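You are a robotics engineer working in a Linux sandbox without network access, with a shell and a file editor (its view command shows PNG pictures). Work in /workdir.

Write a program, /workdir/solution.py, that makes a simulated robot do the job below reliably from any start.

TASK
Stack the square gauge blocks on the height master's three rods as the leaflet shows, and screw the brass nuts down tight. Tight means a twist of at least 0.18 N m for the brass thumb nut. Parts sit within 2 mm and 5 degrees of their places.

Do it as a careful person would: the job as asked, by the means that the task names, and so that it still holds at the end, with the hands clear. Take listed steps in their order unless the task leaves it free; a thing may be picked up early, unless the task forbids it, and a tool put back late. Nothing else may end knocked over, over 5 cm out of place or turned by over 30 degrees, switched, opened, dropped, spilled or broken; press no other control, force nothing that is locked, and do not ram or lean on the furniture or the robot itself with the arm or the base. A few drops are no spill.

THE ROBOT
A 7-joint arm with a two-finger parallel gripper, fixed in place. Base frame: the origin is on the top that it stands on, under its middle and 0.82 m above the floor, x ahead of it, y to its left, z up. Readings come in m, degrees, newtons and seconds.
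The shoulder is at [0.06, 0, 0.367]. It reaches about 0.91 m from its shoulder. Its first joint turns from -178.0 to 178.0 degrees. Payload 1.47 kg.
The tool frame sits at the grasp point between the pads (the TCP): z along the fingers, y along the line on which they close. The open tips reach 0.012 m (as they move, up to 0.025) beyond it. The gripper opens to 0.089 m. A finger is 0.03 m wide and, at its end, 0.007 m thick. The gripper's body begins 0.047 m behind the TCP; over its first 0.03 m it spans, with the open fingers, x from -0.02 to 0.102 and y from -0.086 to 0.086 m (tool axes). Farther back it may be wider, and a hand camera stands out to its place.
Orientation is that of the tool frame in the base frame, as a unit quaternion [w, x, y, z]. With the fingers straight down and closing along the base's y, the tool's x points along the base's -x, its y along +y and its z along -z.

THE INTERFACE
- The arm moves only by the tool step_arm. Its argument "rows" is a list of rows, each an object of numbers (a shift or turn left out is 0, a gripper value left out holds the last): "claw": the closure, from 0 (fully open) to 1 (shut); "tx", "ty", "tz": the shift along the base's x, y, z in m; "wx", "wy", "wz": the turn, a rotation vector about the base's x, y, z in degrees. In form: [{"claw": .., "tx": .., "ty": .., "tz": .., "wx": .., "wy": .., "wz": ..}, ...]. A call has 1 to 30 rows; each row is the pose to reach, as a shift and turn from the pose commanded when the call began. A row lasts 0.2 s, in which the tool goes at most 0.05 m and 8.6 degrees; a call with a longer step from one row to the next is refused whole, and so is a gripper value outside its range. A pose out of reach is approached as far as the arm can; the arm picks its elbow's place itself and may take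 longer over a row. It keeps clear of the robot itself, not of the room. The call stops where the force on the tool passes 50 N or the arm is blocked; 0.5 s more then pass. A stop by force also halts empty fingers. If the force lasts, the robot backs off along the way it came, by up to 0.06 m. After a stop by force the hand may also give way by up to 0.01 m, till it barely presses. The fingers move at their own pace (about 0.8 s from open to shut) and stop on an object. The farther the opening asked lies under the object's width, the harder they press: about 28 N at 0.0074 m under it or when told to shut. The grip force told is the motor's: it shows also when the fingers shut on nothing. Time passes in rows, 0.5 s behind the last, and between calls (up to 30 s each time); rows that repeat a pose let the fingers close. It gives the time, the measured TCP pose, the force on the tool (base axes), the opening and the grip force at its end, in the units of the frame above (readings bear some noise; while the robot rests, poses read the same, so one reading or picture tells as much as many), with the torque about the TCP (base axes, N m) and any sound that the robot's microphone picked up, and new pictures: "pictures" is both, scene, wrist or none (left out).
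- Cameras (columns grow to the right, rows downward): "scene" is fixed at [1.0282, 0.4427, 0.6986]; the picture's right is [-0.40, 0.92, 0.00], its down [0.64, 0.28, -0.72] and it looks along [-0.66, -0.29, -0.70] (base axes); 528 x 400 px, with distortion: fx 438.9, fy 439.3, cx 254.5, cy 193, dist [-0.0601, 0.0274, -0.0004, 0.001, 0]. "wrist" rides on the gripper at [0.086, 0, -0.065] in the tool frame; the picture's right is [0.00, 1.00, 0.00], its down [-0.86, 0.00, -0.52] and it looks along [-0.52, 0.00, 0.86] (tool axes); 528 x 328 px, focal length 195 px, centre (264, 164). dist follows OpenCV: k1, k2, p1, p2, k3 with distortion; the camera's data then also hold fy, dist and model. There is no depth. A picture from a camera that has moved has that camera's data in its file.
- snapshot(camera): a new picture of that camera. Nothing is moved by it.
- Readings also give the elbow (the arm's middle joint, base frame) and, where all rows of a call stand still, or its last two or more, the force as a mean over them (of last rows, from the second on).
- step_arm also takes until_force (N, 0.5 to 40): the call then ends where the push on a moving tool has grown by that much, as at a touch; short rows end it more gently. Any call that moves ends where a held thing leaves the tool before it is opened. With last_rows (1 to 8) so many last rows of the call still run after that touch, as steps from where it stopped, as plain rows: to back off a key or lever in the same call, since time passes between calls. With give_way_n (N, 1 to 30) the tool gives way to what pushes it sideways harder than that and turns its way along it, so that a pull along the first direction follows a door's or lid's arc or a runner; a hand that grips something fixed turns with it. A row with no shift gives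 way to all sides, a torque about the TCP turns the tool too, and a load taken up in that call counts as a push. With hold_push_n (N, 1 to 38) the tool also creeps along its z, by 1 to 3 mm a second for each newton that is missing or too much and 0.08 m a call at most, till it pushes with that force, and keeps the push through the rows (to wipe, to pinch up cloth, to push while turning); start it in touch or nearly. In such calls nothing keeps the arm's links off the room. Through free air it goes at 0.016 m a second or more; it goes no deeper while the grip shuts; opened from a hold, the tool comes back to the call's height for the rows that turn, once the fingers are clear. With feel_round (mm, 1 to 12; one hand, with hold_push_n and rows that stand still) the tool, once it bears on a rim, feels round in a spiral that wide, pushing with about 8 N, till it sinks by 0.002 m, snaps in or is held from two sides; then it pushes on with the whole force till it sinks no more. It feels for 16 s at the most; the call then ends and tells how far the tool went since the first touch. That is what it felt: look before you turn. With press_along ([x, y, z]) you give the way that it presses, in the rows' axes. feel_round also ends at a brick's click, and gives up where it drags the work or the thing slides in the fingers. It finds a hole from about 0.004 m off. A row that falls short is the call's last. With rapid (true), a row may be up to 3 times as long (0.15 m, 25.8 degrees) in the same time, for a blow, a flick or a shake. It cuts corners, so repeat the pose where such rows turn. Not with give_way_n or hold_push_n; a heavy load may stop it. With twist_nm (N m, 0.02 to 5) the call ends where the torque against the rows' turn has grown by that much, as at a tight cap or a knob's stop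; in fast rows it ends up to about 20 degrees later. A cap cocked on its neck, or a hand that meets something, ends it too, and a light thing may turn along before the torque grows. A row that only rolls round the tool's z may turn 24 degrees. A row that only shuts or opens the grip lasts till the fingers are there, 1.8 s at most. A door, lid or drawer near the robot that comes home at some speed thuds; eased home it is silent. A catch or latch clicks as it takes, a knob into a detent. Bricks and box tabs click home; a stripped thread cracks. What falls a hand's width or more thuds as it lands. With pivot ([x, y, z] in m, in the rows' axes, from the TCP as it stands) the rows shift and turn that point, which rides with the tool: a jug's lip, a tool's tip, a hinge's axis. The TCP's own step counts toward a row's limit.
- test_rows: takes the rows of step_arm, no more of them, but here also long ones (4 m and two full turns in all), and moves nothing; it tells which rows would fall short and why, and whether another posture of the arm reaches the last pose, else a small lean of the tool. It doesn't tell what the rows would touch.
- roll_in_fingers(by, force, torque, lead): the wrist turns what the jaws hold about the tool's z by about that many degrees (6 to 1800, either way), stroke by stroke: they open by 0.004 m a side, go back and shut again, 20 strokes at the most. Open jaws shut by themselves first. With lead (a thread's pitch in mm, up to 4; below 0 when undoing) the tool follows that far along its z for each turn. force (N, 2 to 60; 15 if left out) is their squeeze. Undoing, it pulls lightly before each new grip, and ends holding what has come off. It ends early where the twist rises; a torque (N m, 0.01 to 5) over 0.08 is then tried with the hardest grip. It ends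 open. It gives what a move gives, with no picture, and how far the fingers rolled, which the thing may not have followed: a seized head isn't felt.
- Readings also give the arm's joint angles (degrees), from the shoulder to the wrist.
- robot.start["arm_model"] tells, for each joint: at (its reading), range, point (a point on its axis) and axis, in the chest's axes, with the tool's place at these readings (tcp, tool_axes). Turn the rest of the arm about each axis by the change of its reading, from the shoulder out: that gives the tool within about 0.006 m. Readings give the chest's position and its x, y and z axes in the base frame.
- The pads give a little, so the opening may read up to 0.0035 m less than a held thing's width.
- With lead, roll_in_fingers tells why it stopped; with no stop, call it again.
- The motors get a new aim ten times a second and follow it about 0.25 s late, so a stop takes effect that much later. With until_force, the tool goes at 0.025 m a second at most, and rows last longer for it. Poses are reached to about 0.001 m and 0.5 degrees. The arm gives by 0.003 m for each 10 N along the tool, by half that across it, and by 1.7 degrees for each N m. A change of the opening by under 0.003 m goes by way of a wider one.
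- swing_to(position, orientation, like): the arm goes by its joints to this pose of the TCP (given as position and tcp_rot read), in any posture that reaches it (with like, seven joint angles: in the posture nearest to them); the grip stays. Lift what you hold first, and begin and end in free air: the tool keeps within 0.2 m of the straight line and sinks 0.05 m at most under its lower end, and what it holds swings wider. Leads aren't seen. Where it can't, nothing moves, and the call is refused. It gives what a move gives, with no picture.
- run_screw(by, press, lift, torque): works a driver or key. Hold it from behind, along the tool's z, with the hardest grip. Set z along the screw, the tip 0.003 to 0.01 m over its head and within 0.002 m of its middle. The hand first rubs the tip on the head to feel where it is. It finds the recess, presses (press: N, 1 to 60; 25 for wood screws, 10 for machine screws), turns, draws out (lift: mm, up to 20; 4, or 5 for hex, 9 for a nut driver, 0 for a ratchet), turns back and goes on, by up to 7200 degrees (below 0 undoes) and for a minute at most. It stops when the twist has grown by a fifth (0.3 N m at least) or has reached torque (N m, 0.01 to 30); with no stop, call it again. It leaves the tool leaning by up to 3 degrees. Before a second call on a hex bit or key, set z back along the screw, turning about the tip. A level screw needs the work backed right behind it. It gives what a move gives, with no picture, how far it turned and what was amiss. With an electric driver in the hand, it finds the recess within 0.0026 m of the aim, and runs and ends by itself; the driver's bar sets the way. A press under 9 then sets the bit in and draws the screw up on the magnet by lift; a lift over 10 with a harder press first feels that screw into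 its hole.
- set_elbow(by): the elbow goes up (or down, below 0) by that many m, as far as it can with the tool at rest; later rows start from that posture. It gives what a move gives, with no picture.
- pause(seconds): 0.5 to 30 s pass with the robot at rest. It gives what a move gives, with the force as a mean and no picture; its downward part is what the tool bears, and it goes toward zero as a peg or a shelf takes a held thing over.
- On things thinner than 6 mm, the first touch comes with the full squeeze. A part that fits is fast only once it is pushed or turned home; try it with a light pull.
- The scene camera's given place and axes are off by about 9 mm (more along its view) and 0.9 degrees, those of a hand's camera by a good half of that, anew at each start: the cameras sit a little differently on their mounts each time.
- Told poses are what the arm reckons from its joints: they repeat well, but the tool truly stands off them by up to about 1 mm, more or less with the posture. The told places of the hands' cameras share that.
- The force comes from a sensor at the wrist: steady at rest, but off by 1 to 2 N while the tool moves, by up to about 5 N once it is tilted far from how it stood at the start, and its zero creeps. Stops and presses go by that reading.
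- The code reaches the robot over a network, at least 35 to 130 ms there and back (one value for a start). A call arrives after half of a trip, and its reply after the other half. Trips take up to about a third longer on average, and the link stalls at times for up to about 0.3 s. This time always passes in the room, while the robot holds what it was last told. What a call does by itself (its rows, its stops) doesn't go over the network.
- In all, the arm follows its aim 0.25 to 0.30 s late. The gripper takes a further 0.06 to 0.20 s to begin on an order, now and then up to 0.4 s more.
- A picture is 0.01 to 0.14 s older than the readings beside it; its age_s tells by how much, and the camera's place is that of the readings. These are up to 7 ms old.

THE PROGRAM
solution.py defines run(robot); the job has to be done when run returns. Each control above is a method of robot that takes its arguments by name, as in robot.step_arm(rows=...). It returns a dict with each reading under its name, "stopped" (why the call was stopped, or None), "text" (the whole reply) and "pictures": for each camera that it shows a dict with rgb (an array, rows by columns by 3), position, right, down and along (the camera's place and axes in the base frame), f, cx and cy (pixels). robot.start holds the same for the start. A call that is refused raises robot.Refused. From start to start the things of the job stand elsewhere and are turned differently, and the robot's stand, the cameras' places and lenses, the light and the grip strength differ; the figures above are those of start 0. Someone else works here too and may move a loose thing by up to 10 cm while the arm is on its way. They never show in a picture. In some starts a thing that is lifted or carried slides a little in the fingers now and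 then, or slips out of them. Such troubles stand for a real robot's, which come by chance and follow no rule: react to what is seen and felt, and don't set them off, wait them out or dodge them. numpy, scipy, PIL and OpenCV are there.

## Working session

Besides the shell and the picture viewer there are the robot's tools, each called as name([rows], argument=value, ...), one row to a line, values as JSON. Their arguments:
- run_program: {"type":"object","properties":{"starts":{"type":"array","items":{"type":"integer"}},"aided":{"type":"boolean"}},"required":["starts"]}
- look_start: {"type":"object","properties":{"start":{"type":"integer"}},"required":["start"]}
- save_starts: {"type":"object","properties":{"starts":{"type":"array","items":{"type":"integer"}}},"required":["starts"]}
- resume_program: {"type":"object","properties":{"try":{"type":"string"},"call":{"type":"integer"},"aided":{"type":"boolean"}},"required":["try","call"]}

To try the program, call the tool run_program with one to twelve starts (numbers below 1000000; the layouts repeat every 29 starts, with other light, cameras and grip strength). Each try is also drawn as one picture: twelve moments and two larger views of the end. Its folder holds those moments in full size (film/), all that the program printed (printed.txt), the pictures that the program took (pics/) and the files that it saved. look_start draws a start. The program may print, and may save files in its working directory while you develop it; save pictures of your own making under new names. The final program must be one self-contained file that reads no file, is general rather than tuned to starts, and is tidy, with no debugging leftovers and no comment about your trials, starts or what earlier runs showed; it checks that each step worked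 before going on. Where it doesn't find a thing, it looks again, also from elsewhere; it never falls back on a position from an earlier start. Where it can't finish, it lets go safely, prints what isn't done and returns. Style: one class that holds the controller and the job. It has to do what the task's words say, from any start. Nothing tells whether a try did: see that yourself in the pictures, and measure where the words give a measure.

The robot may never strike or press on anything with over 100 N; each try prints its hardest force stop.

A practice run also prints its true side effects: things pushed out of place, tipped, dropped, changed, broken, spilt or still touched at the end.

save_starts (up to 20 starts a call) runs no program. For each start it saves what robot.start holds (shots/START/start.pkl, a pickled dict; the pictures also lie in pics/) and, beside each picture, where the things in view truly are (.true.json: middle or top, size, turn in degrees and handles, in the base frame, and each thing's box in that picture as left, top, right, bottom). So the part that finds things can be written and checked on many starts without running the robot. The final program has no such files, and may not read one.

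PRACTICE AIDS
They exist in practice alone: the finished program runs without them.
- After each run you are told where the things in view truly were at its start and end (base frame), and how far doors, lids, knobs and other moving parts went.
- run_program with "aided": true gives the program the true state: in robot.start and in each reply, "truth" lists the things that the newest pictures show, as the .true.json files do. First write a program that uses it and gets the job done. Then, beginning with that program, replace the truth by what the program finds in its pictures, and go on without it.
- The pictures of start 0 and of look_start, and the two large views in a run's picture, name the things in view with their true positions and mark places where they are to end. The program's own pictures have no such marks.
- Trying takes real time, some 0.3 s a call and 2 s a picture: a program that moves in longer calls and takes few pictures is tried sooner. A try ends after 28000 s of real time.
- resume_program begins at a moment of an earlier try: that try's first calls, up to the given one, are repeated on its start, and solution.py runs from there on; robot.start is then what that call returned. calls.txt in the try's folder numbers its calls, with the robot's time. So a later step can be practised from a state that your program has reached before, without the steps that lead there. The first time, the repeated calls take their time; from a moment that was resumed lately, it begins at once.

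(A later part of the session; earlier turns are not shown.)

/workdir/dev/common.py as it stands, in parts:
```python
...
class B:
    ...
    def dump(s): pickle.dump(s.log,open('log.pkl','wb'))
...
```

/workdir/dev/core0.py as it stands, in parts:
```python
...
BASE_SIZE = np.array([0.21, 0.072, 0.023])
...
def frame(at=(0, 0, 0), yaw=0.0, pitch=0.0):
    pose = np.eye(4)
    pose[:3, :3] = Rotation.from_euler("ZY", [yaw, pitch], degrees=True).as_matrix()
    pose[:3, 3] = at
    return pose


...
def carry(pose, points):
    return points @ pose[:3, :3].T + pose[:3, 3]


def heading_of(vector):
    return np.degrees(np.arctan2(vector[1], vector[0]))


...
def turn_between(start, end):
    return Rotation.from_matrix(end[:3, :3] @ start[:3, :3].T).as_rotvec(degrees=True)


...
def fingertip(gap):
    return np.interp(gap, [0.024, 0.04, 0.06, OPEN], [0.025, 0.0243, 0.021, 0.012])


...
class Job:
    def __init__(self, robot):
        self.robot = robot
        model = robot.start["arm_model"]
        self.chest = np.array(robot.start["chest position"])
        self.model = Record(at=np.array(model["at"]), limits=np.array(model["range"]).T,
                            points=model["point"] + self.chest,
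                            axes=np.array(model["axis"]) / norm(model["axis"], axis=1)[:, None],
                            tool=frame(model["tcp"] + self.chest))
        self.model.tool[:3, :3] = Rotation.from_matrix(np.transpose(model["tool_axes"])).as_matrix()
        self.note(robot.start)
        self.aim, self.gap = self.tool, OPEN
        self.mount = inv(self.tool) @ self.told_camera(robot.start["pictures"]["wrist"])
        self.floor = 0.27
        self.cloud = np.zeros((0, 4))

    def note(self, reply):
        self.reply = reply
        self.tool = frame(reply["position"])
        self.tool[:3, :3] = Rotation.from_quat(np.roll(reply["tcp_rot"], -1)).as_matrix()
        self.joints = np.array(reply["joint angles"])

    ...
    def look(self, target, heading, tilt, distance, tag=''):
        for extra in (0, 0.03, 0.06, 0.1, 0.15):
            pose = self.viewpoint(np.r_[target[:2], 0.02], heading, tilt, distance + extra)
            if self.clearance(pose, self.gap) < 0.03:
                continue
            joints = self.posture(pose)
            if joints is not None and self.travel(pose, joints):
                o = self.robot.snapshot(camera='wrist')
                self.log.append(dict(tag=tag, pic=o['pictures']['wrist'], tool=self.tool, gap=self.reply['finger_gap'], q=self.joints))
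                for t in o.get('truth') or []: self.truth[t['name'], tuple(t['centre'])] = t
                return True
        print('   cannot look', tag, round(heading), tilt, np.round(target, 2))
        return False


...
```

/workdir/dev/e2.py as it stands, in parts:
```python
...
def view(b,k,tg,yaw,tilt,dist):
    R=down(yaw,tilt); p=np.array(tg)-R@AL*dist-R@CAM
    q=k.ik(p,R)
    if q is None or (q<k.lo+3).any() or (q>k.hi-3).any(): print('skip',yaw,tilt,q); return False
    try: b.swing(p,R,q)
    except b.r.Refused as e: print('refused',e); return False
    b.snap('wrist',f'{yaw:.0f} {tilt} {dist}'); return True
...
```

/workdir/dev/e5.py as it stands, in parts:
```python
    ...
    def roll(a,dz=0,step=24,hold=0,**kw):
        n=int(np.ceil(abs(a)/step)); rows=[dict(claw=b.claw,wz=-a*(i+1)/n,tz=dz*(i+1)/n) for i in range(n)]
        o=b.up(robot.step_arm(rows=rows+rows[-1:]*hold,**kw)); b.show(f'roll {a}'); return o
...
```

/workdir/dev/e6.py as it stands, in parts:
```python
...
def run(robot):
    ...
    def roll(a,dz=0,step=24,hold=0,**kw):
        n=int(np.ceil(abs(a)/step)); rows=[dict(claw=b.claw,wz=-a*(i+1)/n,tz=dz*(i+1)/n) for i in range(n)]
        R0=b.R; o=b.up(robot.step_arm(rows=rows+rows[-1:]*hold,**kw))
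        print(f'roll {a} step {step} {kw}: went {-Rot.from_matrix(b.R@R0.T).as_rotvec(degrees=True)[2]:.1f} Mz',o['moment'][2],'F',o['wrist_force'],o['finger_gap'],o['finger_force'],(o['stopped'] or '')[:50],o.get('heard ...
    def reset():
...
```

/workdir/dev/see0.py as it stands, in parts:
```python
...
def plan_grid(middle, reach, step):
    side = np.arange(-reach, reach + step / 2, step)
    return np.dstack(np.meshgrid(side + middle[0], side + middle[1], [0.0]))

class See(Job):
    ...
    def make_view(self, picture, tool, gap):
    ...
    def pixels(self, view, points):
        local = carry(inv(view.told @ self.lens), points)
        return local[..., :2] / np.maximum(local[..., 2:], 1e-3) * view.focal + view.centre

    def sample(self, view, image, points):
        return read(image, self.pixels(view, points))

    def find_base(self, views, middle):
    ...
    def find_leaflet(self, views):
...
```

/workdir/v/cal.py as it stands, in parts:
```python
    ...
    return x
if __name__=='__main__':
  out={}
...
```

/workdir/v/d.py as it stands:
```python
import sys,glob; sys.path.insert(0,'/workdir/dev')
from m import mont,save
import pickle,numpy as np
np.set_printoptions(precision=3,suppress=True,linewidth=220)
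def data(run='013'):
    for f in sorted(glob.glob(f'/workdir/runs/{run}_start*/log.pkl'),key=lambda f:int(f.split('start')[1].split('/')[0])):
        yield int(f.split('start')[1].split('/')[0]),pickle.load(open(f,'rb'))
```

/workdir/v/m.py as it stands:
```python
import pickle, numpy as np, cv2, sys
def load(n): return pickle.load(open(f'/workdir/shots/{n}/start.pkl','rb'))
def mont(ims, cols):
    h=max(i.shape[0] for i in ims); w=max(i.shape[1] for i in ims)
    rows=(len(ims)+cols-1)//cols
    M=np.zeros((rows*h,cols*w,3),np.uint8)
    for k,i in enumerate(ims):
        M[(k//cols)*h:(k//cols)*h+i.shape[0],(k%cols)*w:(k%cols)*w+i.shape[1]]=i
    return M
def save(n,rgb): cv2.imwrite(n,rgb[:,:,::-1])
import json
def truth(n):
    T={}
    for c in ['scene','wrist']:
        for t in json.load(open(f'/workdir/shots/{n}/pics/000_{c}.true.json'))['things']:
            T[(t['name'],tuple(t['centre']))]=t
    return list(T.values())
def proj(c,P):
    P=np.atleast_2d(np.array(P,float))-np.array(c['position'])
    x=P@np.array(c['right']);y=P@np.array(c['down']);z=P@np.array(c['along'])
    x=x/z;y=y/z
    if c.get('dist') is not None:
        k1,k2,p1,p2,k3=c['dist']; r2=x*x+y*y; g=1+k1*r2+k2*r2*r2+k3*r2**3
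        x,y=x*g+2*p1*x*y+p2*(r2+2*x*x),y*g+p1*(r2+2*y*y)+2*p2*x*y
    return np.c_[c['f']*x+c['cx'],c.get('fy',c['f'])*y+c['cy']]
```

View /workdir/v/a.png

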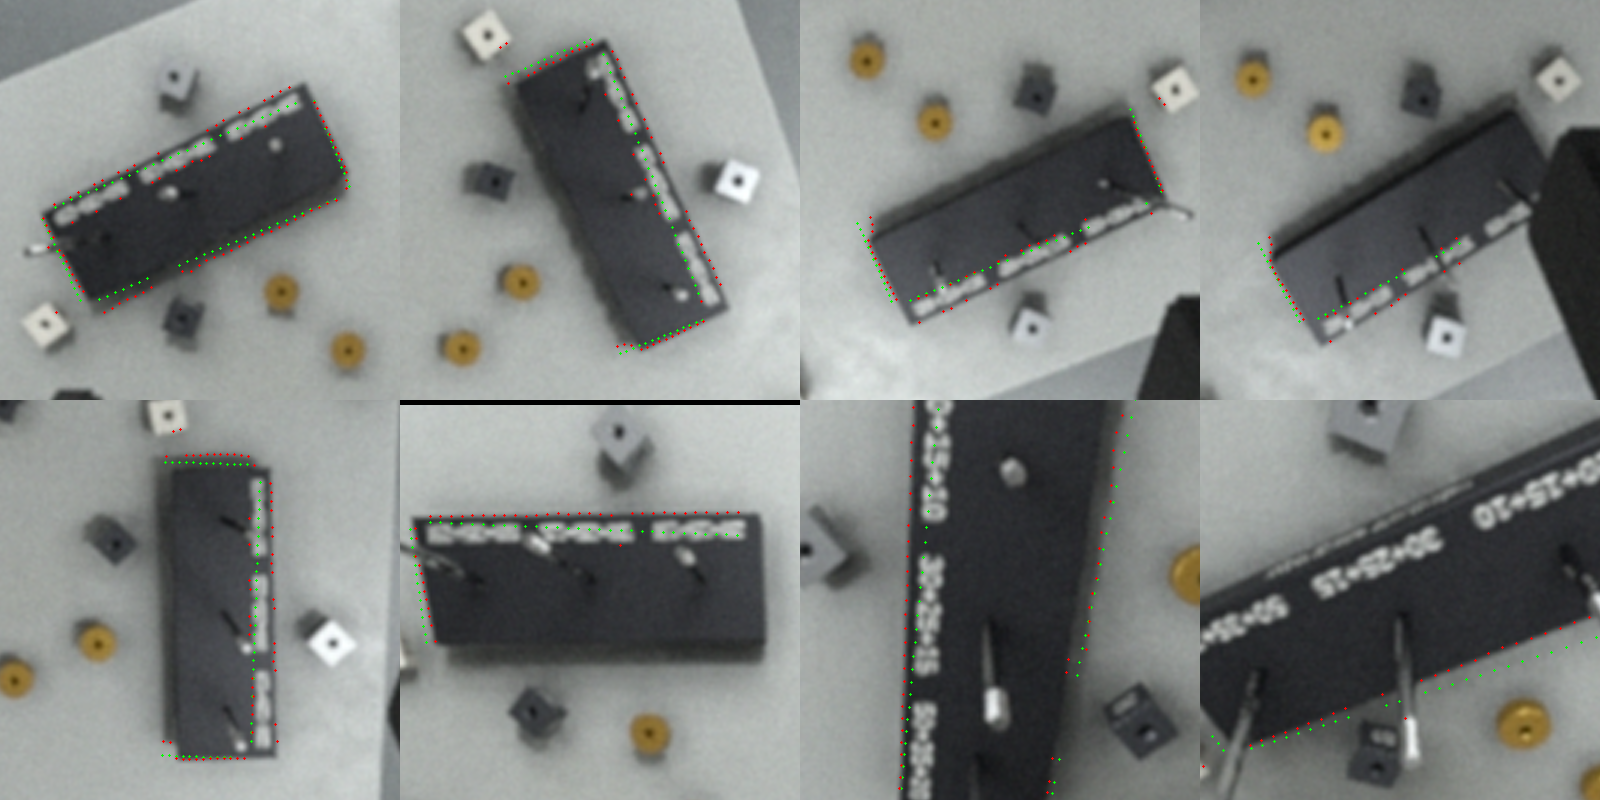

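```bash
cd /workdir/dev; cat > see1.py <<'EOF'
from see0 import *
from scipy.ndimage import maximum_filter
from scipy.optimize import linear_sum_assignment

def box(pose, size): return Record(pose=pose, size=np.array(size))

def crosses(solid, eye, points):
    start, ends = carry(inv(solid.pose), eye), carry(inv(solid.pose), points)
    hits = (np.array([-0.5, 0.5])[:, None, None] * solid.size - start) / (ends - start + 1e-12)
    return np.maximum(hits.min(0).max(1), 0) < np.minimum(hits.max(0).min(1), 1)

class See1(See):
    def fixtures(self):
        lean = np.eye(4); lean[:3, :3] = Rotation.from_euler('x', -30, degrees=True).as_matrix()
        return [box(frame((0.002, 0.04, 0.08)), (0.29, 0.36, 0.042)), box(frame((0.06, 0, 0.25)), (0.13, 0.13, 0.3)),
                box(self.leaflet @ lean @ frame((0, 0, 0.1525)), (0.43, 0.012, 0.315)),
                box(self.base @ frame((0, 0, 0.0115)), BASE_SIZE + (0.004, 0.004, 0))]

    def eye(self, view): return (view.told @ self.lens)[:3, 3]

    def on_plane(self, view, pixels, height):
        camera = view.told @ self.lens
        rays = np.c_[(pixels - view.centre) / view.focal, np.ones(len(pixels))] @ camera[:3, :3].T
        return camera[:3, 3] + rays * (height - camera[2, 3]) / rays[:, 2:]

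    def in_sight(self, view, points):
        eye = self.eye(view)
        clear = np.isfinite(self.sample(view, view.grey, points)) & (eye[2] - points[:, 2] > 0.57 * norm(eye - points, axis=1))
        for solid in self.fixtures():
            clear &= ~crosses(solid, eye, points)
        return clear

    def dark_dots(self, view):
        eye = self.eye(view)
        grid = plan_grid(eye, min(1.4 * eye[2], 0.45), 0.001) + (0, 0, 0.022)
        plan = np.log(self.sample(view, view.grey, grid) + 10)
        soft = cv2.GaussianBlur(plan, (7, 7), 1.3)
        ring = np.min([np.roll(soft, shift, (0, 1)) for shift in [(8, 0), (-8, 0), (0, 8), (0, -8), (6, 6), (6, -6), (-6, 6), (-6, -6)]], axis=0)
        depth = np.nan_to_num(ring - soft)
        dots, strength = [], []
        for row, col in np.argwhere((depth > 0.06) & (depth == maximum_filter(depth, 11))):
            near = np.s_[row - 6:row + 7, col - 6:col + 7]
            weight = np.nan_to_num(np.clip(np.exp(ring[row, col]) * 0.6 + np.exp(soft[row, col]) * 0.4 - np.exp(plan[near]), 0, None))
            if weight.shape == (13, 13) and weight.sum() > 0:
                dots.append(np.average(grid[near].reshape(-1, 3), axis=0, weights=weight.ravel())); strength.append(depth[row, col])
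        dots = np.array(dots).reshape(-1, 3)
        keep = self.in_sight(view, dots)
        return self.pixels(view, dots[keep]), np.array(strength)[keep]

    def find_holes(self, views, gate):
        views = [v for v in views if len(v.dots)]
        seeds = np.vstack([self.on_plane(v, v.dots, h) for v in views for h in np.arange(0.009, 0.052, max(0.0025, gate / 2))])
        support, sighted, nearest = np.zeros(len(seeds)), np.zeros(len(seeds)), []
        for v in views:
            scale = norm(seeds - self.eye(v), axis=1) / v.focal
            miss, index = cKDTree(v.dots).query(self.pixels(v, seeds))
            miss = miss * scale / (gate + 0.5 * scale)
            weight = self.in_sight(v, seeds) * np.minimum(1, 0.0013 / scale)
            support += weight * np.clip(1 - miss ** 2, 0, 1) * np.minimum(v.strength[index] / 0.2, 1)
            sighted += weight
            nearest.append(np.where((miss < 1) & (weight > 0), index, -1))
        nearest, holes = np.transpose(nearest), []
        score = support / (sighted + 1)
        while score.max() > 0.15:
            best = score.argmax()
            holes.append(Record(at=seeds[best], score=score[best], sighted=sighted[best], seen=[(v, v.dots[i]) for v, i in zip(views, nearest[best]) if i >= 0]))
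            score[((nearest == nearest[best]) & (nearest >= 0)).sum(1) > 0.4 * (nearest >= 0).sum(1)] = 0
            score[norm(seeds[:, :2] - seeds[best, :2], axis=1) < 0.02] = 0
        return [h for h in holes if len(h.seen) > 1]

    def bundle(self, holes, views, gate):
        lens0 = self.lens
        table = [(v, [k for k, h in enumerate(holes) for w, _ in h.seen if w is v], np.array([p for h in holes for w, p in h.seen if w is v]).reshape(-1, 2)) for v in views]
        def misfit(x):
            self.lens = frame(x[:3] * (0.004, 0.004, 0.008)); self.lens[:3, :3] = Rotation.from_rotvec(x[3:6] * 0.5, degrees=True).as_matrix()
            P = x[6:].reshape(-1, 3) / 1000
            return np.concatenate([(self.pixels(v, P[k]) - p).ravel() for v, k, p in table] + [0.3 * x[:6]])
        x = np.r_[self.lens[:3, 3] / (0.004, 0.004, 0.008), Rotation.from_matrix(self.lens[:3, :3]).as_rotvec(degrees=True) / .5, np.ravel([h.at for h in holes]) * 1000]
        x = least_squares(misfit, x, loss='soft_l1' if gate > .005 else 'cauchy', f_scale=0.5, max_nfev=25).x
        for h, p in zip(holes, x[6:].reshape(-1, 3) / 1000): h.at = p
        return misfit(x)
from scipy.spatial import cKDTree
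EOF
cd ../v; cat > t4.py <<'EOF'
from d import *
from see1 import *
C=pickle.load(open('cal13.pkl','rb')); out={}
for n,D in data():
    t0=time.time(); j=See1(Record(start=D['start'])); V=[j.make_view(l['pic'],l['tool'],l['gap']) for l in D['log']]
    j.base=j.find_base(V[:3],D['log'][1]['tool'][:2,3]); j.leaflet=j.find_leaflet(V[:6])
    lf=[t for t in D['truth'] if 'leaflet' in t['name']][0]; E=inv(frame((*lf['centre'][:2],0),lf['yaw'])@frame((0,-.098,0)))@j.leaflet
    for v in V: v.dots,v.strength=j.dark_dots(v)
    T=np.array([(*t['centre'][:2],t['size'][2]) for t in D['truth'] if 'block' in t['name'] or 'nut' in t['name']])
    print(n,'leaf',(E[:2,3]*1000).round(),round(heading_of(E[:3,0])),round(j.dbg[0]),'dots',[len(v.dots) for v in V[:12]],round(time.time()-t0,1))
    for W,g in [(V[:12],.012),(V[:12],.004),(V,.002)]:
        H=j.find_holes(W,g); G=[h for h in H if h.score>.45 and len(h.seen)>2]; r=j.bundle(G,W,g)
        d=np.array([norm(T[:,:2]-h.at[:2],axis=1).min() for h in H]); sc=np.array([h.score for h in H])
        print('   ',g,'true',(d<.012).sum(),sc[d<.012].min().round(2),'false',sc[d>.012][:3].round(2),'res',np.median(np.abs(r)).round(2),'lens',(j.lens[:3,3]*1000).round(1),'vs edge',((j.lens-C[n][1])[:3,3]*1000).round(1),turn_between(j.lens,C[n][1]).round(2),round(time.time()-t0,1))
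    e=np.array([h.at-T[norm(T[:,:2]-h.at[:2],axis=1).argmin()] for h in G])*1000; print('    err',e.mean(0).round(1),e.std(0).round(1),np.abs(e-e.mean(0)).max(0).round(1))
    out[n]=j.base,j.lens,j.leaflet
pickle.dump(out,open('hol13.pkl','wb'))
EOF
python t4.py
```

```text
0 leaf [  1. -12.] -1 36 dots [26, 27, 34, 23, 30, 24, 15, 17, 28, 19, 31, 28] 1.7
    0.012 true 13 0.21 false [0.59 0.37 0.32] res 0.21 lens [ -8.5   1.  -10.9] vs edge [-0.3  1.2 -0.9] [-0.07 -0.1  -0.12] 1.9
    0.004 true 12 0.66 false [0.36 0.24 0.24] res 0.11 lens [ -8.2   0.5 -10.4] vs edge [ 0.   0.7 -0.5] [-0.06 -0.01 -0.02] 2.0
    0.002 true 12 0.64 false [0.22 0.18 0.16] res 0.12 lens [-8.6  0.1 -9.7] vs edge [-0.3  0.2  0.3] [-0.01 -0.05  0.03] 2.2
    err [ 1.1  0.1 -0.5] [0.4 0.3 0.6] [0.6 0.6 1.1]
1 leaf [-3. -3.] 0 41 dots [29, 33, 35, 25, 35, 39, 30, 19, 37, 32, 31, 38] 1.8
    0.012 true 11 0.52 false [0.66 0.56 0.54] res 0.13 lens [ 1.9 -2.1 -0.3] vs edge [ 0.2 -0.   0.5] [ 0.    0.05 -0.01] 2.0
    0.004 true 12 0.59 false [0.39 0.36 0.32] res 0.08 lens [ 2.  -2.1 -0.2] vs edge [ 0.3 -0.1  0.6] [-0.01  0.04 -0.04] 2.1
    0.002 true 12 0.67 false [0.3  0.28 0.26] res 0.11 lens [ 1.8 -1.9 -0.6] vs edge [0.1 0.2 0.2] [-0.03  0.02 -0.02] 2.4
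    err [-0.6 -0.2 -1. ] [0.3 0.4 0.4] [0.6 0.8 0.9]
2 leaf [-1. -4.] -1 39 dots [23, 32, 33, 15, 38, 26, 24, 28, 29, 24, 35, 29] 1.8
    0.012 true 12 0.47 false [0.42 0.39 0.36] res 0.16 lens [-3.5  3.1 -0.3] vs edge [-0.1 -0.7  1.1] [ 0.06 -0.06 -0.07] 2.0
    0.004 true 12 0.69 false [0.28 0.27 0.27] res 0.13 lens [-3.5  3.6 -0.7] vs edge [-0.1 -0.2  0.7] [ 0.02 -0.03 -0.04] 2.1
    0.002 true 12 0.74 false [0.26 0.25 0.24] res 0.15 lens [-3.7  3.7 -0.8] vs edge [-0.4 -0.1  0.6] [ 0.01 -0.06 -0.08] 2.4
    err [-0.7 -0.5 -0.7] [0.2 0.4 0.4] [0.5 0.8 0.7]
3 leaf [2. 9.] -1 38 dots [43, 43, 34, 32, 27, 38, 29, 31, 28, 17, 35, 30] 1.9
    0.012 true 11 0.27 false [0.58 0.54 0.51] res 0.22 lens [ 3.4  2.9 10. ] vs edge [ 0.2  0.1 -1. ] [-0.09  0.06 -0.14] 2.1
    0.004 true 12 0.55 false [0.4  0.37 0.34] res 0.09 lens [ 3.3  2.6 10.9] vs edge [ 0.1 -0.2 -0.1] [ 0.02  0.01 -0.04] 2.2
    0.002 true 12 0.69 false [0.3  0.26 0.24] res 0.1 lens [ 3.   2.6 11.1] vs edge [-0.1 -0.2  0.2] [ 0.03 -0.02 -0.01] 2.5
    err [ 0.5  0.9 -1.3] [0.4 0.5 0.5] [0.6 1.  0.8]
4 leaf [-3. -0.] 1 41 dots [20, 19, 27, 21, 25, 18, 32, 20, 19, 26, 35, 25] 1.9
    0.012 true 12 0.52 false [0.44 0.4  0.39] res 0.11 lens [ 1.8 -4.2 -0. ] vs edge [ 0.1 -0.4  0.9] [0.07 0.02 0.03] 2.1
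    0.004 true 12 0.66 false [0.44 0.39 0.29] res 0.1 lens [ 1.8 -4.4  0.1] vs edge [ 0.1 -0.6  1. ] [0.09 0.01 0.02] 2.2
    0.002 true 12 0.7 false [0.37 0.33 0.24] res 0.12 lens [ 1.8 -4.8  0.3] vs edge [ 0.1 -1.1  1.3] [0.14 0.03 0.03] 2.5
    err [-0.2 -0.3 -1.1] [0.3 0.3 0.4] [0.6 0.5 0.9]
5 leaf [ 2. -0.] 0 41 dots [43, 30, 35, 22, 30, 36, 33, 26, 26, 17, 39, 29] 2.0
    0.012 true 13 0.43 false [0.61 0.41 0.41] res 0.14 lens [0.7 1.6 3.7] vs edge [ 0.1  1.  -0.5] [-0.11  0.01 -0.03] 2.2
    0.004 true 12 0.58 false [0.41 0.26 0.25] res 0.11 lens [0.6 1.4 3.6] vs edge [ 0.   0.8 -0.6] [-0.08 -0.01 -0.01] 2.3
    0.002 true 12 0.69 false [0.23 0.2  0.19] res 0.13 lens [0.5 0.5 4.8] vs edge [-0.1 -0.1  0.6] [-0.   -0.02 -0.01] 2.6
    err [-0.3 -0.1 -1.2] [0.3 0.3 0.4] [0.5 0.6 0.8]
7 leaf [-1. -7.] 0 34 dots [21, 23, 31, 16, 30, 27, 28, 26, 25, 19, 31, 31] 1.8
    0.012 true 12 0.44 false [0.57 0.4  0.38] res 0.09 lens [  2.   -1.4 -10. ] vs edge [-0.3  0.1 -0.2] [-0.01 -0.05 -0.01] 2.0
    0.004 true 12 0.56 false [0.22 0.21 0.2 ] res 0.08 lens [ 2.1 -1.5 -9.8] vs edge [-0.2  0.  -0. ] [ 0.   -0.03 -0.03] 2.1
    0.002 true 12 0.66 false [0.27 0.17 0.17] res 0.11 lens [ 2.  -1.3 -9.6] vs edge [-0.2  0.2  0.2] [-0.02 -0.03 -0.  ] 2.3
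    err [ 0.2 -0.9 -0.4] [0.3 0.3 0.3] [0.6 0.5 0.6]
11 leaf [-1.  1.] -1 36 dots [26, 25, 27, 26, 36, 24, 22, 22, 28, 26, 38, 26] 1.8
    0.012 true 12 0.58 false [0.63 0.57 0.49] res 0.13 lens [-6.  -0.8 -0.6] vs edge [ 2.6 29.8 20.9] [-3.72  0.27 -3.07] 2.0
    0.004 true 12 0.61 false [0.64 0.56 0.51] res 0.11 lens [-6.  -0.9 -0.6] vs edge [ 2.5 29.7 20.9] [-3.7   0.26 -3.08] 2.1
    0.002 true 12 0.55 false [0.6  0.49 0.48] res 0.12 lens [-6.2 -1.3 -0.6] vs edge [ 2.3 29.3 20.9] [-3.66  0.23 -3.05] 2.4
    err [10.2  8.9 -0.3] [25.9 21.8  1.7] [81.6 61.6  3.1]
13 leaf [-0. -5.] 1 24 dots [27, 20, 21, 20, 19, 18, 23, 25, 25, 20, 23, 22] 1.6
    0.012 true 12 0.2 false [0.41 0.4  0.39] res 0.47 lens [-5.9 -2.9 -8.4] vs edge [-1.6 -5.6 -3.7] [ 0.25 -1.03 -0.08] 1.7
    0.004 true 13 0.17 false [0.31 0.26 0.25] res 0.0 lens [-0.  0.  0.] vs edge [ 4.3 -2.7  4.7] [-0.12 -0.71  0.21] 1.7
    0.002 true 9 0.16 false [0.22 0.2  0.2 ] res 0.0 lens [-0.  0.  0.] vs edge [ 4.3 -2.7  4.7] [-0.12 -0.71  0.21] 1.8Traceback (most recent call last):
  File "/workdir/v/t4.py", line 15, in <module>
    e=np.array([h.at-T[norm(T[:,:2]-h.at[:2],axis=1).argmin()] for h in G])*1000; print('    err',e.mean(0).round(1),e.std(0).round(1),np.abs(e-e.mean(0)).max(0).round(1))
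                                                                                                                                       ~~~~~~~~~~~~~~~~~~~~~~~^^^
    return umr_maximum(a, axis, None, out, keepdims, initial, where)
ValueError: zero-size array to reduction operation maximum which has no identity
```

```bash
cd /workdir/dev; sed -i 's/BASE_SIZE + (0.004, 0.004, 0))/BASE_SIZE + (self.slack, self.slack, 0))/; s/^class See1(See):/class See1(See):\n    slack = 0.03/' see1.py; cd ../v; cat > t5.py <<'EOF'
from d import *
from see1 import *
C=pickle.load(open('cal13.pkl','rb')); out={}; rng=np.random.default_rng(int(sys.argv[1]))
for n,D in data():
  for trial in range(int(sys.argv[2])):
    t0=time.time(); j=See1(Record(start=D['start'])); V=[j.make_view(l['pic'],l['tool'],l['gap']) for l in D['log']]
    X=np.eye(4)
    if trial:
        ref=out[n][1]; E=frame(rng.normal(size=3)*(.005,.005,.008)); E[:3,:3]=Rotation.from_rotvec(rng.normal(size=3)*.65,degrees=True).as_matrix(); X=ref@inv(E)
        for v in V: v.told=v.told@X
    j.base=j.find_base(V[:3],D['log'][1]['tool'][:2,3]); j.leaflet=j.find_leaflet(V[:6])
    b=[t for t in D['truth'] if t['name']=='master base'][0]
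    lf=[t for t in D['truth'] if 'leaflet' in t['name']][0]; E=inv(frame((*lf['centre'][:2],0),lf['yaw'])@frame((0,-.098,0)))@j.leaflet
    for v in V: v.dots,v.strength=j.dark_dots(v)
    T=np.array([(*t['centre'][:2],t['size'][2]) for t in D['truth'] if 'block' in t['name'] or 'nut' in t['name']])
    s=f"{n} base {((j.base[:2,3]-b['centre'][:2])*1000).round()} leaf {(E[:2,3]*1000).round()} {round(heading_of(E[:3,0]))} {np.round(j.dbg)} "
    for W,g in [(V[:12],.025),(V[:12],.012),(V[:12],.005),(V,.002)]:
        H=j.find_holes(W,g); G=[h for h in H if len(h.seen)>2][:10]; r=j.bundle(G,W,g)
        d=np.array([norm(T[:,:2]-h.at[:2],axis=1).min() for h in H]); sc=np.array([h.score for h in H])
        s+=f" | {(d[:10]<.012).sum()} {np.median(np.abs(r)):.2f}"
    if not trial: out[n]=j.base,j.lens,j.leaflet
    print(s,(d<.005).sum(),sc[d<.005].min(initial=9).round(2),sc[d>.005][:2].round(2),'lens',(j.lens[:3,3]*1000).round(1),((X@j.lens-out[n][1])[:3,3]*1000).round(1))
pickle.dump(out,open('hol13.pkl','wb'))
EOF
python t5.py 0 4
```

```text
0 base [-2.  2.] leaf [  1. -12.] -1 [36. 17.]  | 9 0.16 | 10 0.12 | 10 0.11 | 10 0.13 12 0.62 [0.16] lens [-8.6  0.1 -9.8] [0. 0. 0.]
0 base [-2.  6.] leaf [-1.  2.] -1 [44. 19.]  | 10 0.11 | 10 0.11 | 10 0.11 | 10 0.12 12 0.6 [0.16] lens [ 0.6 -0.5  5.1] [-0.1  0.1  0. ]
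0 base [-2.  6.] leaf [2. 5.] -1 [29. 15.]  | 9 0.14 | 10 0.12 | 10 0.11 | 10 0.12 12 0.61 [0.16] lens [ 6.5  4.8 -5.6] [-0.1  0.1  0. ]
0 base [-2.  2.] leaf [11. -7.] -1 [22. 11.]  | 9 1.04 | 9 0.71 | 10 0.12 | 10 0.12 12 0.57 [0.16] lens [-11.6  -1.1 -10. ] [-0.  0. -0.]
1 base [-4.  6.] leaf [-3. -3.] 0 [41. 23.]  | 9 0.10 | 10 0.08 | 10 0.08 | 10 0.11 12 0.67 [0.26 0.23] lens [ 1.8 -1.9 -0.8] [0. 0. 0.]
1 base [-4.  6.] leaf [-3. -3.] 0 [43. 24.]  | 9 0.11 | 10 0.09 | 10 0.09 | 10 0.11 12 0.67 [0.26 0.25] lens [ 2.1  5.2 -0.9] [ 0.  -0.   0.1]
1 base [-4.  6.] leaf [2. 2.] 0 [38. 24.]  | 10 0.09 | 10 0.08 | 10 0.08 | 10 0.10 12 0.67 [0.25 0.24] lens [ 4.5  0.5 -6. ] [-0.  0. -0.]
1 base [-8.  6.] leaf [-2. -3.] 0 [38. 23.]  | 8 0.21 | 10 0.09 | 10 0.09 | 10 0.10 12 0.68 [0.27 0.23] lens [-5.  -1.1 -1.2] [ 0.  -0.   0.1]
2 base [-5.  1.] leaf [-1. -4.] -1 [39. 21.]  | 10 0.17 | 10 0.13 | 10 0.13 | 10 0.14 12 0.72 [0.18 0.16] lens [-3.8  3.7 -0.7] [0. 0. 0.]
2 base [-9.  1.] leaf [-5. -9.] 1 [24. 17.]  | 9 0.30 | 10 0.13 | 10 0.13 | 10 0.14 12 0.69 [0.19 0.17] lens [-3.3 -0.6  6.3] [-0.  0. -0.]
2 base [7. 9.] leaf [-9.  9.] 1 [30. 18.]  | 10 1.45 | 10 0.35 | 10 0.13 | 10 0.15 12 0.75 [0.18 0.17] lens [6.7 4.  2. ] [-0.   0.1 -0.1]
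2 base [3. 5.] leaf [ 2. 15.] 1 [32. 18.]  | 10 0.59 | 10 0.13 | 10 0.12 | 10 0.14 12 0.7 [0.19 0.17] lens [9.  6.6 2.8] [-0.  0. -0.]
3 base [-7.  3.] leaf [2. 9.] -1 [38. 18.]  | 10 0.18 | 10 0.09 | 10 0.09 | 10 0.10 12 0.69 [0.3  0.26] lens [ 3.   2.6 11.1] [0. 0. 0.]
3 base [-7. -1.] leaf [ 9. -4.] -1 [29. 18.]  | 9 1.41 | 9 0.54 | 10 0.11 | 10 0.10 12 0.67 [0.31 0.26] lens [-6.4  2.   3.4] [ 0.  0. -0.]
3 base [-3.  3.] leaf [-3.  6.] -1 [38. 23.]  | 10 0.13 | 10 0.09 | 10 0.08 | 10 0.10 12 0.71 [0.29 0.26] lens [-2.2 -5.8 13.9] [ 0.   0.  -0.1]
3 base [-7. 11.] leaf [-10.  18.] -1 [24. 15.]  | 5 1.28 | 8 0.54 | 8 0.09 | 10 0.11 12 0.67 [0.28 0.25] lens [7.9 6.6 5.1] [0. 0. 0.]
4 base [-5.  6.] leaf [-3. -0.] 1 [41. 19.]  | 10 0.11 | 10 0.10 | 10 0.10 | 10 0.11 12 0.71 [] lens [ 1.8 -4.8  0.4] [0. 0. 0.]
4 base [-5.  6.] leaf [ 0. 10.] 1 [39. 19.]  | 10 0.12 | 10 0.11 | 10 0.11 | 10 0.12 12 0.71 [] lens [ 5.  -3.  14.5] [-0.  0. -0.]
4 base [-1.  6.] leaf [ 7. 11.] -1 [31. 16.]  | 10 0.12 | 10 0.09 | 10 0.09 | 10 0.11 12 0.7 [] lens [ 0.2 10.   1.5] [-0.1  0.  -0.1]
4 base [-5.  2.] leaf [ 1. -3.] 1 [29. 14.]  | 10 0.90 | 10 0.10 | 10 0.10 | 10 0.12 12 0.71 [0.15] lens [-6.4  3.2  4.6] [-0.  0. -0.]
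5 base [-1.  7.] leaf [ 2. -0.] 0 [41. 19.]  | 9 0.17 | 10 0.13 | 10 0.12 | 10 0.13 12 0.69 [0.23 0.2 ] lens [0.6 0.5 4.9] [0. 0. 0.]
5 base [3. 7.] leaf [1. 7.] -2 [29. 16.]  | 10 0.15 | 10 0.12 | 10 0.11 | 10 0.13 12 0.65 [0.23 0.2 ] lens [-1.4  7.9 -3.4] [0.  0.  0.1]
5 base [-5.  7.] leaf [-0. -5.] 2 [37. 17.]  | 9 0.14 | 10 0.13 | 10 0.11 | 10 0.13 12 0.7 [0.24 0.21] lens [  0.8  -2.9 -10.7] [ 0.  0. -0.]
5 base [-5.  7.] leaf [-1.  2.] 0 [40. 18.]  | 9 0.14 | 10 0.13 | 10 0.11 | 10 0.13 12 0.69 [0.23 0.2 ] lens [-0.8 -5.1  6.6] [-0.   0.3 -0.4]
7 base [2. 4.] leaf [-1. -7.] 0 [34. 16.]  | 10 0.08 | 10 0.08 | 10 0.08 | 10 0.11 12 0.66 [0.17 0.17] lens [ 2.  -1.3 -9.5] [0. 0. 0.]
7 base [-2.  4.] leaf [ 7. -7.] -2 [22. 12.]  | 10 0.75 | 9 0.09 | 10 0.08 | 10 0.11 12 0.67 [0.18 0.17] lens [-11.2   1.9  -4.7] [ 0. -0. -0.]
7 base [ 2. 12.] leaf [-3.  9.] 4 [17. 16.]  | 8 0.79 | 10 0.08 | 10 0.08 | 10 0.11 12 0.66 [0.19 0.17] lens [ 3.5 -3.8 11.4] [ 0. -0. -0.]
7 base [2. 0.] leaf [ 2. 11.] -2 [27. 13.]  | 8 0.16 | 9 0.09 | 10 0.08 | 10 0.11 12 0.66 [0.18 0.17] lens [4.  4.3 0.6] [ 0.  0. -0.]
11 base [8. 8.] leaf [-1.  1.] -1 [36. 21.]  | 10 0.08 | 10 0.09 | 10 0.09 | 10 0.11 12 0.58 [0.26 0.19] lens [-6.3 -1.2 -0.7] [0. 0. 0.]
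11 base [12.  4.] leaf [15. -2.] 1 [24. 12.]  | 8 0.61 | 9 0.10 | 10 0.09 | 10 0.11 12 0.58 [0.31 0.2 ] lens [-7.1  1.4 -4.6] [-0.   0.1 -0. ]
11 base [20.  8.] leaf [-4.  5.] 1 [30. 14.]  | 8 0.12 | 9 0.09 | 9 0.08 | 10 0.11 12 0.57 [0.66 0.31] lens [ 1.8  6.7 -0.1] [0.  0.1 0. ]
11 base [12.  4.] leaf [ 8. -2.] -1 [28. 13.]  | 8 0.26 | 10 0.09 | 10 0.09 | 10 0.11 12 0.58 [0.35 0.23] lens [-11.8   6.1   2.7] [-0. -0.  0.]
13 base [1. 6.] leaf [-0. -5.] 1 [24. 12.]  | 8 0.52 | 10 0.15 | 10 0.13 | 10 0.11 12 0.67 [0.26 0.24] lens [-4.   3.2 -4. ] [0. 0. 0.]
13 base [-3.  2.] leaf [-4. -7.] 1 [39. 18.]  | 10 0.15 | 10 0.15 | 10 0.12 | 10 0.11 12 0.69 [0.25 0.24] lens [  1.6  -1.7 -15.3] [ 0.   0.1 -0.1]
13 base [-3.  6.] leaf [ 5. -5.] 1 [40. 19.]  | 9 0.14 | 10 0.15 | 10 0.12 | 10 0.11 12 0.67 [0.25 0.24] lens [-1.4  0.4 -6.8] [ 0.  0. -0.]
13 base [-7.  6.] leaf [3. 4.] 1 [22. 11.]  | 8 0.29 | 10 0.13 | 10 0.12 | 10 0.11 12 0.67 [0.25 0.24] lens [ 1.5 -0.5 -9.5] [ 0.   0.1 -0. ]
14 base [-7.  9.] leaf [-7. -1.] 2 [27. 17.]  | 10 0.83 | 10 0.19 | 10 0.08 | 10 0.11 12 0.75 [0.23 0.22] lens [ 4.2 -1.9  8.6] [0. 0. 0.]
14 base [-3.  5.] leaf [-1.  8.] -2 [39. 19.]  | 10 0.08 | 10 0.08 | 10 0.09 | 10 0.11 12 0.76 [0.19 0.17] lens [-2.6 -1.1 14.5] [ 0.   0.  -0.1]
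14 base [-7. 13.] leaf [-8.  5.] 2 [27. 15.]  | 9 1.46 | 9 1.02 | 8 0.28 | 9 0.17 0 9.0 [0.4  0.35] lens [ 0.8 12.1 -9.9] [ -7.4   7.5 -18.4]
14 base [-7.  1.] leaf [ -2. -10.] -2 [31. 17.]  | 9 0.38 | 10 0.09 | 10 0.09 | 10 0.11 12 0.71 [0.33 0.22] lens [  3.   -0.7 -12.1] [-0.   0.1 -0.3]
20 base [ 4. 10.] leaf [-1. -1.] 0 [45. 22.]  | 9 0.11 | 10 0.11 | 10 0.11 | 10 0.11 12 0.76 [] lens [ 2.6  2.8 -5.2] [0. 0. 0.]
20 base [0. 6.] leaf [-0.  0.] 2 [39. 21.]  | 10 0.12 | 10 0.10 | 10 0.10 | 10 0.11 12 0.77 [0.17] lens [-1.  -5.2  4.9] [ 0.1 -0.   0. ]
20 base [4. 2.] leaf [14.  3.] -2 [24. 18.]  | 9 0.84 | 10 0.11 | 10 0.11 | 10 0.12 12 0.76 [] lens [-2.4  7.   2.7] [ 0.   0.1 -0.1]
20 base [ 0. 10.] leaf [-4. -6.] 0 [39. 21.]  | 9 0.22 | 10 0.11 | 10 0.11 | 10 0.11 12 0.74 [0.16] lens [ 5.4 -0.2 -2.3] [ 0.   0.1 -0.1]
27 base [-2. -7.] leaf [-0. -1.] -1 [42. 18.]  | 10 0.14 | 10 0.14 | 10 0.13 | 10 0.15 12 0.7 [0.39 0.27] lens [-1.3 -1.7  3. ] [0. 0. 0.]
27 base [-2. -3.] leaf [-1. -6.] 1 [16. 13.]  | 10 0.41 | 10 0.15 | 10 0.14 | 10 0.16 12 0.69 [0.38 0.2 ] lens [-2.4  2.9 -5.3] [ 0. -0. -0.]
27 base [-2. -3.] leaf [3. 5.] 1 [40. 18.]  | 10 0.18 | 10 0.15 | 10 0.14 | 10 0.16 12 0.69 [0.38 0.19] lens [ 4.  -2.4  1.3] [-0.  0. -0.]
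27 base [2. 5.] leaf [ 2. -4.] 3 [26. 16.]  | 10 0.15 | 10 0.14 | 10 0.13 | 10 0.15 12 0.69 [0.36 0.2 ] lens [ 0.7 11.5 -6.3] [ 0. -0. -0.]
```

```bash
cd /workdir/dev; cat > sol.py <<'EOF'
"""Stack the gauge blocks on the height master's rods and screw the thumb nuts down tight.

Lengths are in m and angles in degrees. A pose is a 4 x 4 matrix in the robot's base frame.
"""
import warnings
from functools import cache
from itertools import product
from types import SimpleNamespace as Record

import cv2
import numpy as np
from numpy.linalg import inv, norm
from scipy.ndimage import maximum_filter
from scipy.optimize import least_squares, linear_sum_assignment
from scipy.spatial import Delaunay, cKDTree
from scipy.spatial.transform import Rotation

# The kit. The leaflet's steps give each material in turn, with its heights from the short rod to the tall one.
STEPS = [("steel", (0.020, 0.030, 0.050)), ("ceramic", (0.015, 0.025, 0.035)),
         ("carbide", (0.010, 0.015, 0.020)), ("brass", (0.014, 0.014, 0.014))]
LOOKS = {"steel": (0.8, 0.0), "ceramic": (1.15, 0.0), "carbide": (0.45, 0.0), "brass": (0.7, 0.6)}  # tone, yellowness
BLOCK_WIDTH, NUT_WIDTH = 0.024, 0.026
BASE_SIZE = np.array([0.21, 0.072, 0.023])
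RODS = [(-0.068, 0.080), (0.0, 0.105), (0.068, 0.140)]  # place along the base, height of the top
ROD_WIDTH, PITCH = 0.006, 0.001
THREAD_LEAD_IN = 0.0055  # how far a nut slips over its rod before the thread takes
TIGHT = 0.18
LEAFLET_SIZE, LEAFLET_LEAN = np.array([0.42, 0.004, 0.305]), 30
PRINTED_NUTS = [(-0.116, 0.130), (-0.064, 0.095), (-0.025, 0.102), (0.015, 0.116),
                (0.082, 0.069), (0.127, 0.069), (0.171, 0.069)]  # along and up the leaflet from the middle of its foot

# The hand. Its body is a set of boxes in the tool frame; a finger's boxes are given as half width,
# thickness outward from the pad, and extent along z from the fingertip.
BODY = [((-0.026, 0.026), (-0.054, 0.054), (-0.090, -0.047)), ((-0.040, 0.040), (-0.054, 0.054), (-0.160, -0.090)),
        ((-0.048, 0.048), (-0.048, 0.048), (-0.260, -0.160)), ((-0.059, -0.026), (-0.020, 0.020), (-0.125, -0.080)),
        ((0.036, 0.090), (-0.007, 0.007), (-0.128, -0.086)), ((0.070, 0.113), (-0.016, 0.016), (-0.100, -0.058))]
FINGER = [(0.0155, 0.007, -0.045, 0.0), (0.0155, 0.014, -0.050, -0.008), (0.015, 0.025, -0.072, -0.036),
          (0.012, 0.037, -0.080, -0.049), (0.007, 0.050, -0.095, -0.062)]
PAD_HALF, PAD_LENGTH, TIP = 0.0155, 0.037, 0.025
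OPEN, AJAR = 0.0888, 0.036
SIDE_STIFFNESS = 2000.0

UP = np.array([0.0, 0.0, 1.0])
CORNERS = np.array(list(product((-1, 1), repeat=3)))


def frame(at=(0, 0, 0), yaw=0.0, pitch=0.0, roll=0.0):
    pose = np.eye(4)
    pose[:3, :3] = Rotation.from_euler("ZYX", [yaw, pitch, roll], degrees=True).as_matrix()
    pose[:3, 3] = at
    return pose


def hand(at, heading, tilt):
    """Tool pose with the camera toward `heading` and the fingers leaning that way by `tilt`."""
    return frame(at, heading, -tilt, 180)


def shifted(pose, by):
    pose = pose.copy()
    pose[:3, 3] += by
    return pose


def carry(pose, points):
    return points @ pose[:3, :3].T + pose[:3, 3]


def heading_of(vector):
    return np.degrees(np.arctan2(vector[1], vector[0]))


def wrap(angle, period=360):
    return (angle + period / 2) % period - period / 2


def turn_between(start, end):
    return Rotation.from_matrix(end[:3, :3] @ start[:3, :3].T).as_rotvec(degrees=True)


def level_grid(middle, reach, step):
    side = np.arange(-reach, reach + step / 2, step)
    return np.dstack(np.meshgrid(side, side, [0.0])) + middle


def box(pose, size, margin=0.0):
    return Record(pose=pose, size=np.array(size), margin=margin)


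@cache
def shell(*size):
    """Points on the surface of a box about the origin."""
    spacing = 0.005 if max(size) < 0.25 else 0.015
    grid = np.array(list(product(*(np.linspace(-1, 1, int(np.ceil(s / spacing)) + 1) for s in size))))
    return grid[np.abs(grid).max(1) == 1] * size / 2


def hides(solid, eye, points):
    """Whether the box stands between the eye and each point."""
    start, ends = carry(inv(solid.pose), eye), carry(inv(solid.pose), points)
    hits = (np.array([-0.5, 0.5])[:, None, None] * solid.size - start) / (ends - start + 1e-12)
    return np.maximum(hits.min(0).max(1), 0) < np.minimum(hits.max(0).min(1), 1)


@cache
def hand_boxes(gap):
    """Middles and half sizes of the hand's boxes in the tool frame."""
    boxes, tip = list(BODY), np.interp(gap, [0.024, 0.04, 0.06, OPEN], [TIP, 0.0243, 0.021, 0.012])
    for (half, out, back, front), side in product(FINGER, (-1, 1)):
        boxes.append(((-half, half), sorted((side * gap / 2, side * (gap / 2 + out))), (tip + back, tip + front)))
    return np.mean(boxes, axis=2), np.ptp(boxes, axis=2) / 2


@cache
def grips(length, height, is_round):
    """Ways to hold a part between two upright faces, best first: cost, and tool pose about the part's middle."""
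    across = 0.004 if is_round else length / 2
    face = np.array([(x, 0, z) for x in np.arange(0.0005 - across, across, 0.001)
                     for z in np.arange(-0.001 if is_round else 0.0005 - height / 2, height / 2, 0.001)])
    found = []
    for tilt, x, z in product((0, 12, 24, 35, 45, 55), np.arange(-0.0365, 0.012, 0.0035),
                              np.arange(0.003 - height / 2, height / 2, 0.003)):
        tool = hand((x, 0, z), 0, tilt) @ frame((PAD_HALF, 0, -TIP))
        local = carry(inv(tool), face)
        covered = face[(np.abs(local[:, 0]) < PAD_HALF) & (local[:, 2] < TIP) & (local[:, 2] > TIP - PAD_LENGTH)]
        area = len(covered) * (3 if is_round else 1)
        if area >= 45 and local[:, 2].min() > -0.012:
            off_middle = covered[:, 0].mean() / across
            found.append((0.5 * (tilt / 30) ** 2 + 100 / min(area, 400) + 3 * off_middle ** 2
                          + 20 * abs(x + PAD_HALF), tool))
    return sorted(found, key=lambda entry: entry[0])


def camera_pose(picture):
    pose = frame(picture["position"])
    pose[:3, :3] = np.transpose([picture["right"], picture["down"], picture["along"]])
    return pose


def read(image, pixels):
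    """The image's values at these pixels, NaN outside it."""
    places = np.clip(pixels, -1e4, 1e4).astype(np.float32).reshape(-1, 2)
    rows = np.resize(places, (len(places) // 1000 + 1, 1000, 2))
    values = cv2.remap(image, rows, None, cv2.INTER_LINEAR, borderValue=(np.nan,) * 4)
    return values.reshape(-1, *image.shape[2:])[:len(places)].reshape(pixels.shape[:-1] + image.shape[2:])


class HeightMasterJob:
    def __init__(self, robot):
        self.robot = robot
        model, chest = robot.start["arm_model"], np.array(robot.start["chest position"])
        self.arm = Record(at=np.array(model["at"]), limits=np.transpose(model["range"]), points=model["point"] + chest,
                          axes=model["axis"] / norm(model["axis"], axis=1, keepdims=True),
                          tool=frame(model["tcp"] + chest))
        self.arm.tool[:3, :3] = Rotation.from_matrix(np.transpose(model["tool_axes"])).as_matrix()
        self.note(robot.start)
        self.claw = 0.0
        self.mount = inv(self.tool) @ camera_pose(robot.start["pictures"]["wrist"])
        self.lens = np.eye(4)  # the hand camera's true pose in the frame of its told one
        self.base = self.leaflet = self.held = self.table = None
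        self.unreachable = []
        self.parts, stacks = [], [BASE_SIZE[2]] * len(RODS)
        for kind, heights in STEPS:
            width = NUT_WIDTH if kind == "brass" else BLOCK_WIDTH
            for rod, height in enumerate(heights):
                self.parts.append(Record(kind=kind, is_nut=kind == "brass", size=np.array([width, width, height]),
                                         rod=rod, seat=stacks[rod], pose=None, last_seen=None, margin=0.001,
                                         on_rod=False, done=False))
                stacks[rod] += height
        self.map_room()

    # ----------------------------------------------------------------- the job

    def run(self):
        try:
            self.survey()
            for part in self.parts:
                self.assemble(part)
                if part.is_nut:
                    self.screw_down(part)
                part.done = True
        except (RuntimeError, self.robot.Refused) as trouble:
            print("Stopped:", trouble)
            print("Not done:", ", ".join(self.name(part) for part in self.parts if not part.done))
        self.withdraw()

    @staticmethod
    def name(part):
        what = "brass nut" if part.is_nut else f"{part.size[2] * 1000:.0f} mm {part.kind} block"
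        return f"{what} for rod {part.rod + 1}"

    def assemble(self, part):
        """Bring a part onto its rod, by way of a free place on the table if no one grip serves both ends."""
        for _ in range(10):
            if part.pose is None:
                self.search(part)
            direct = self.plan_onto_rod(part)
            plan = direct or self.plan_onto_table(part)
            if plan is None:
                raise RuntimeError(f"there is no way to take hold of the {self.name(part)}")
            if not self.pick_up(part, plan.pick):
                continue
            if direct and self.put_on_rod(part, plan.place):
                return
            if self.held:
                self.put_down(plan.pick if direct else plan.place)
        raise RuntimeError(f"the {self.name(part)} would not go on")

    def withdraw(self):
        self.set_gap(AJAR)
        self.nudge(UP * np.clip(0.25 - self.tool[2, 3], 0, 0.15), until_force=10)

    # ----------------------------------------------------------------- handling

    def rod_pose(self, rod, height):
        return self.base @ frame((RODS[rod][0], 0, height))

    def pick_up(self, part, access):
        self.set_gap(AJAR)
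        if not self.approach(access):
            return False
        planned = part.pose
        if not self.look_again(part):
            return False
        if abs(turn_between(planned, part.pose)[2]) > 8 or norm((part.pose - planned)[:3, 3]) > 0.004:
            return False
        grasp = part.pose @ inv(planned) @ access.pose
        self.glide(shifted(grasp, access.way_out))
        if not self.glide(grasp, until_force=6) or norm((self.tool - grasp)[:3, 3]) > 0.003:
            self.nudge(access.way_out)
            self.lose(part)
            return False
        self.set_gap(0)
        if abs(self.gap - part.size[0]) > 0.002:
            self.set_gap(max(AJAR, self.gap + 0.008))
            self.nudge(access.way_out)
            self.lose(part)
            return False
        offset = carry(inv(self.tool), part.pose[:3, 3]) * (1, 0, 1)
        self.held = Record(part=part, pose=inv(access.grip))
        self.held.pose[:3, 3] = offset
        self.held.hole = self.held_hole()
        self.lose(part)
        self.nudge(access.way_out, pace=0.02)
        return self.held is not None

    def lose(self, part):
        """Forget where a part lies."""
        part.last_seen, part.pose = part.pose[:3, 3], None
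        self.map_room()

    def held_pose(self):
        return self.tool @ self.held.pose

    def held_bottom(self):
        return self.held_pose()[2, 3] - self.held.part.size[2] / 2

    def let_go(self, pose):
        part, self.held = self.held.part, None
        part.pose = pose
        self.set_gap(AJAR)
        self.map_room()

    def put_down(self, access):
        """Set the held part down on the table."""
        if not self.approach(access):
            return
        self.glide(access.pose, until_force=4)
        if self.held and not self.stopped:
            self.nudge(-0.004 * UP, until_force=4)
        if self.held:
            pose = self.held_pose()
            self.let_go(frame((*pose[:2, 3], self.held.part.size[2] / 2), heading_of(pose[:3, 1])))
        self.nudge(access.way_out)

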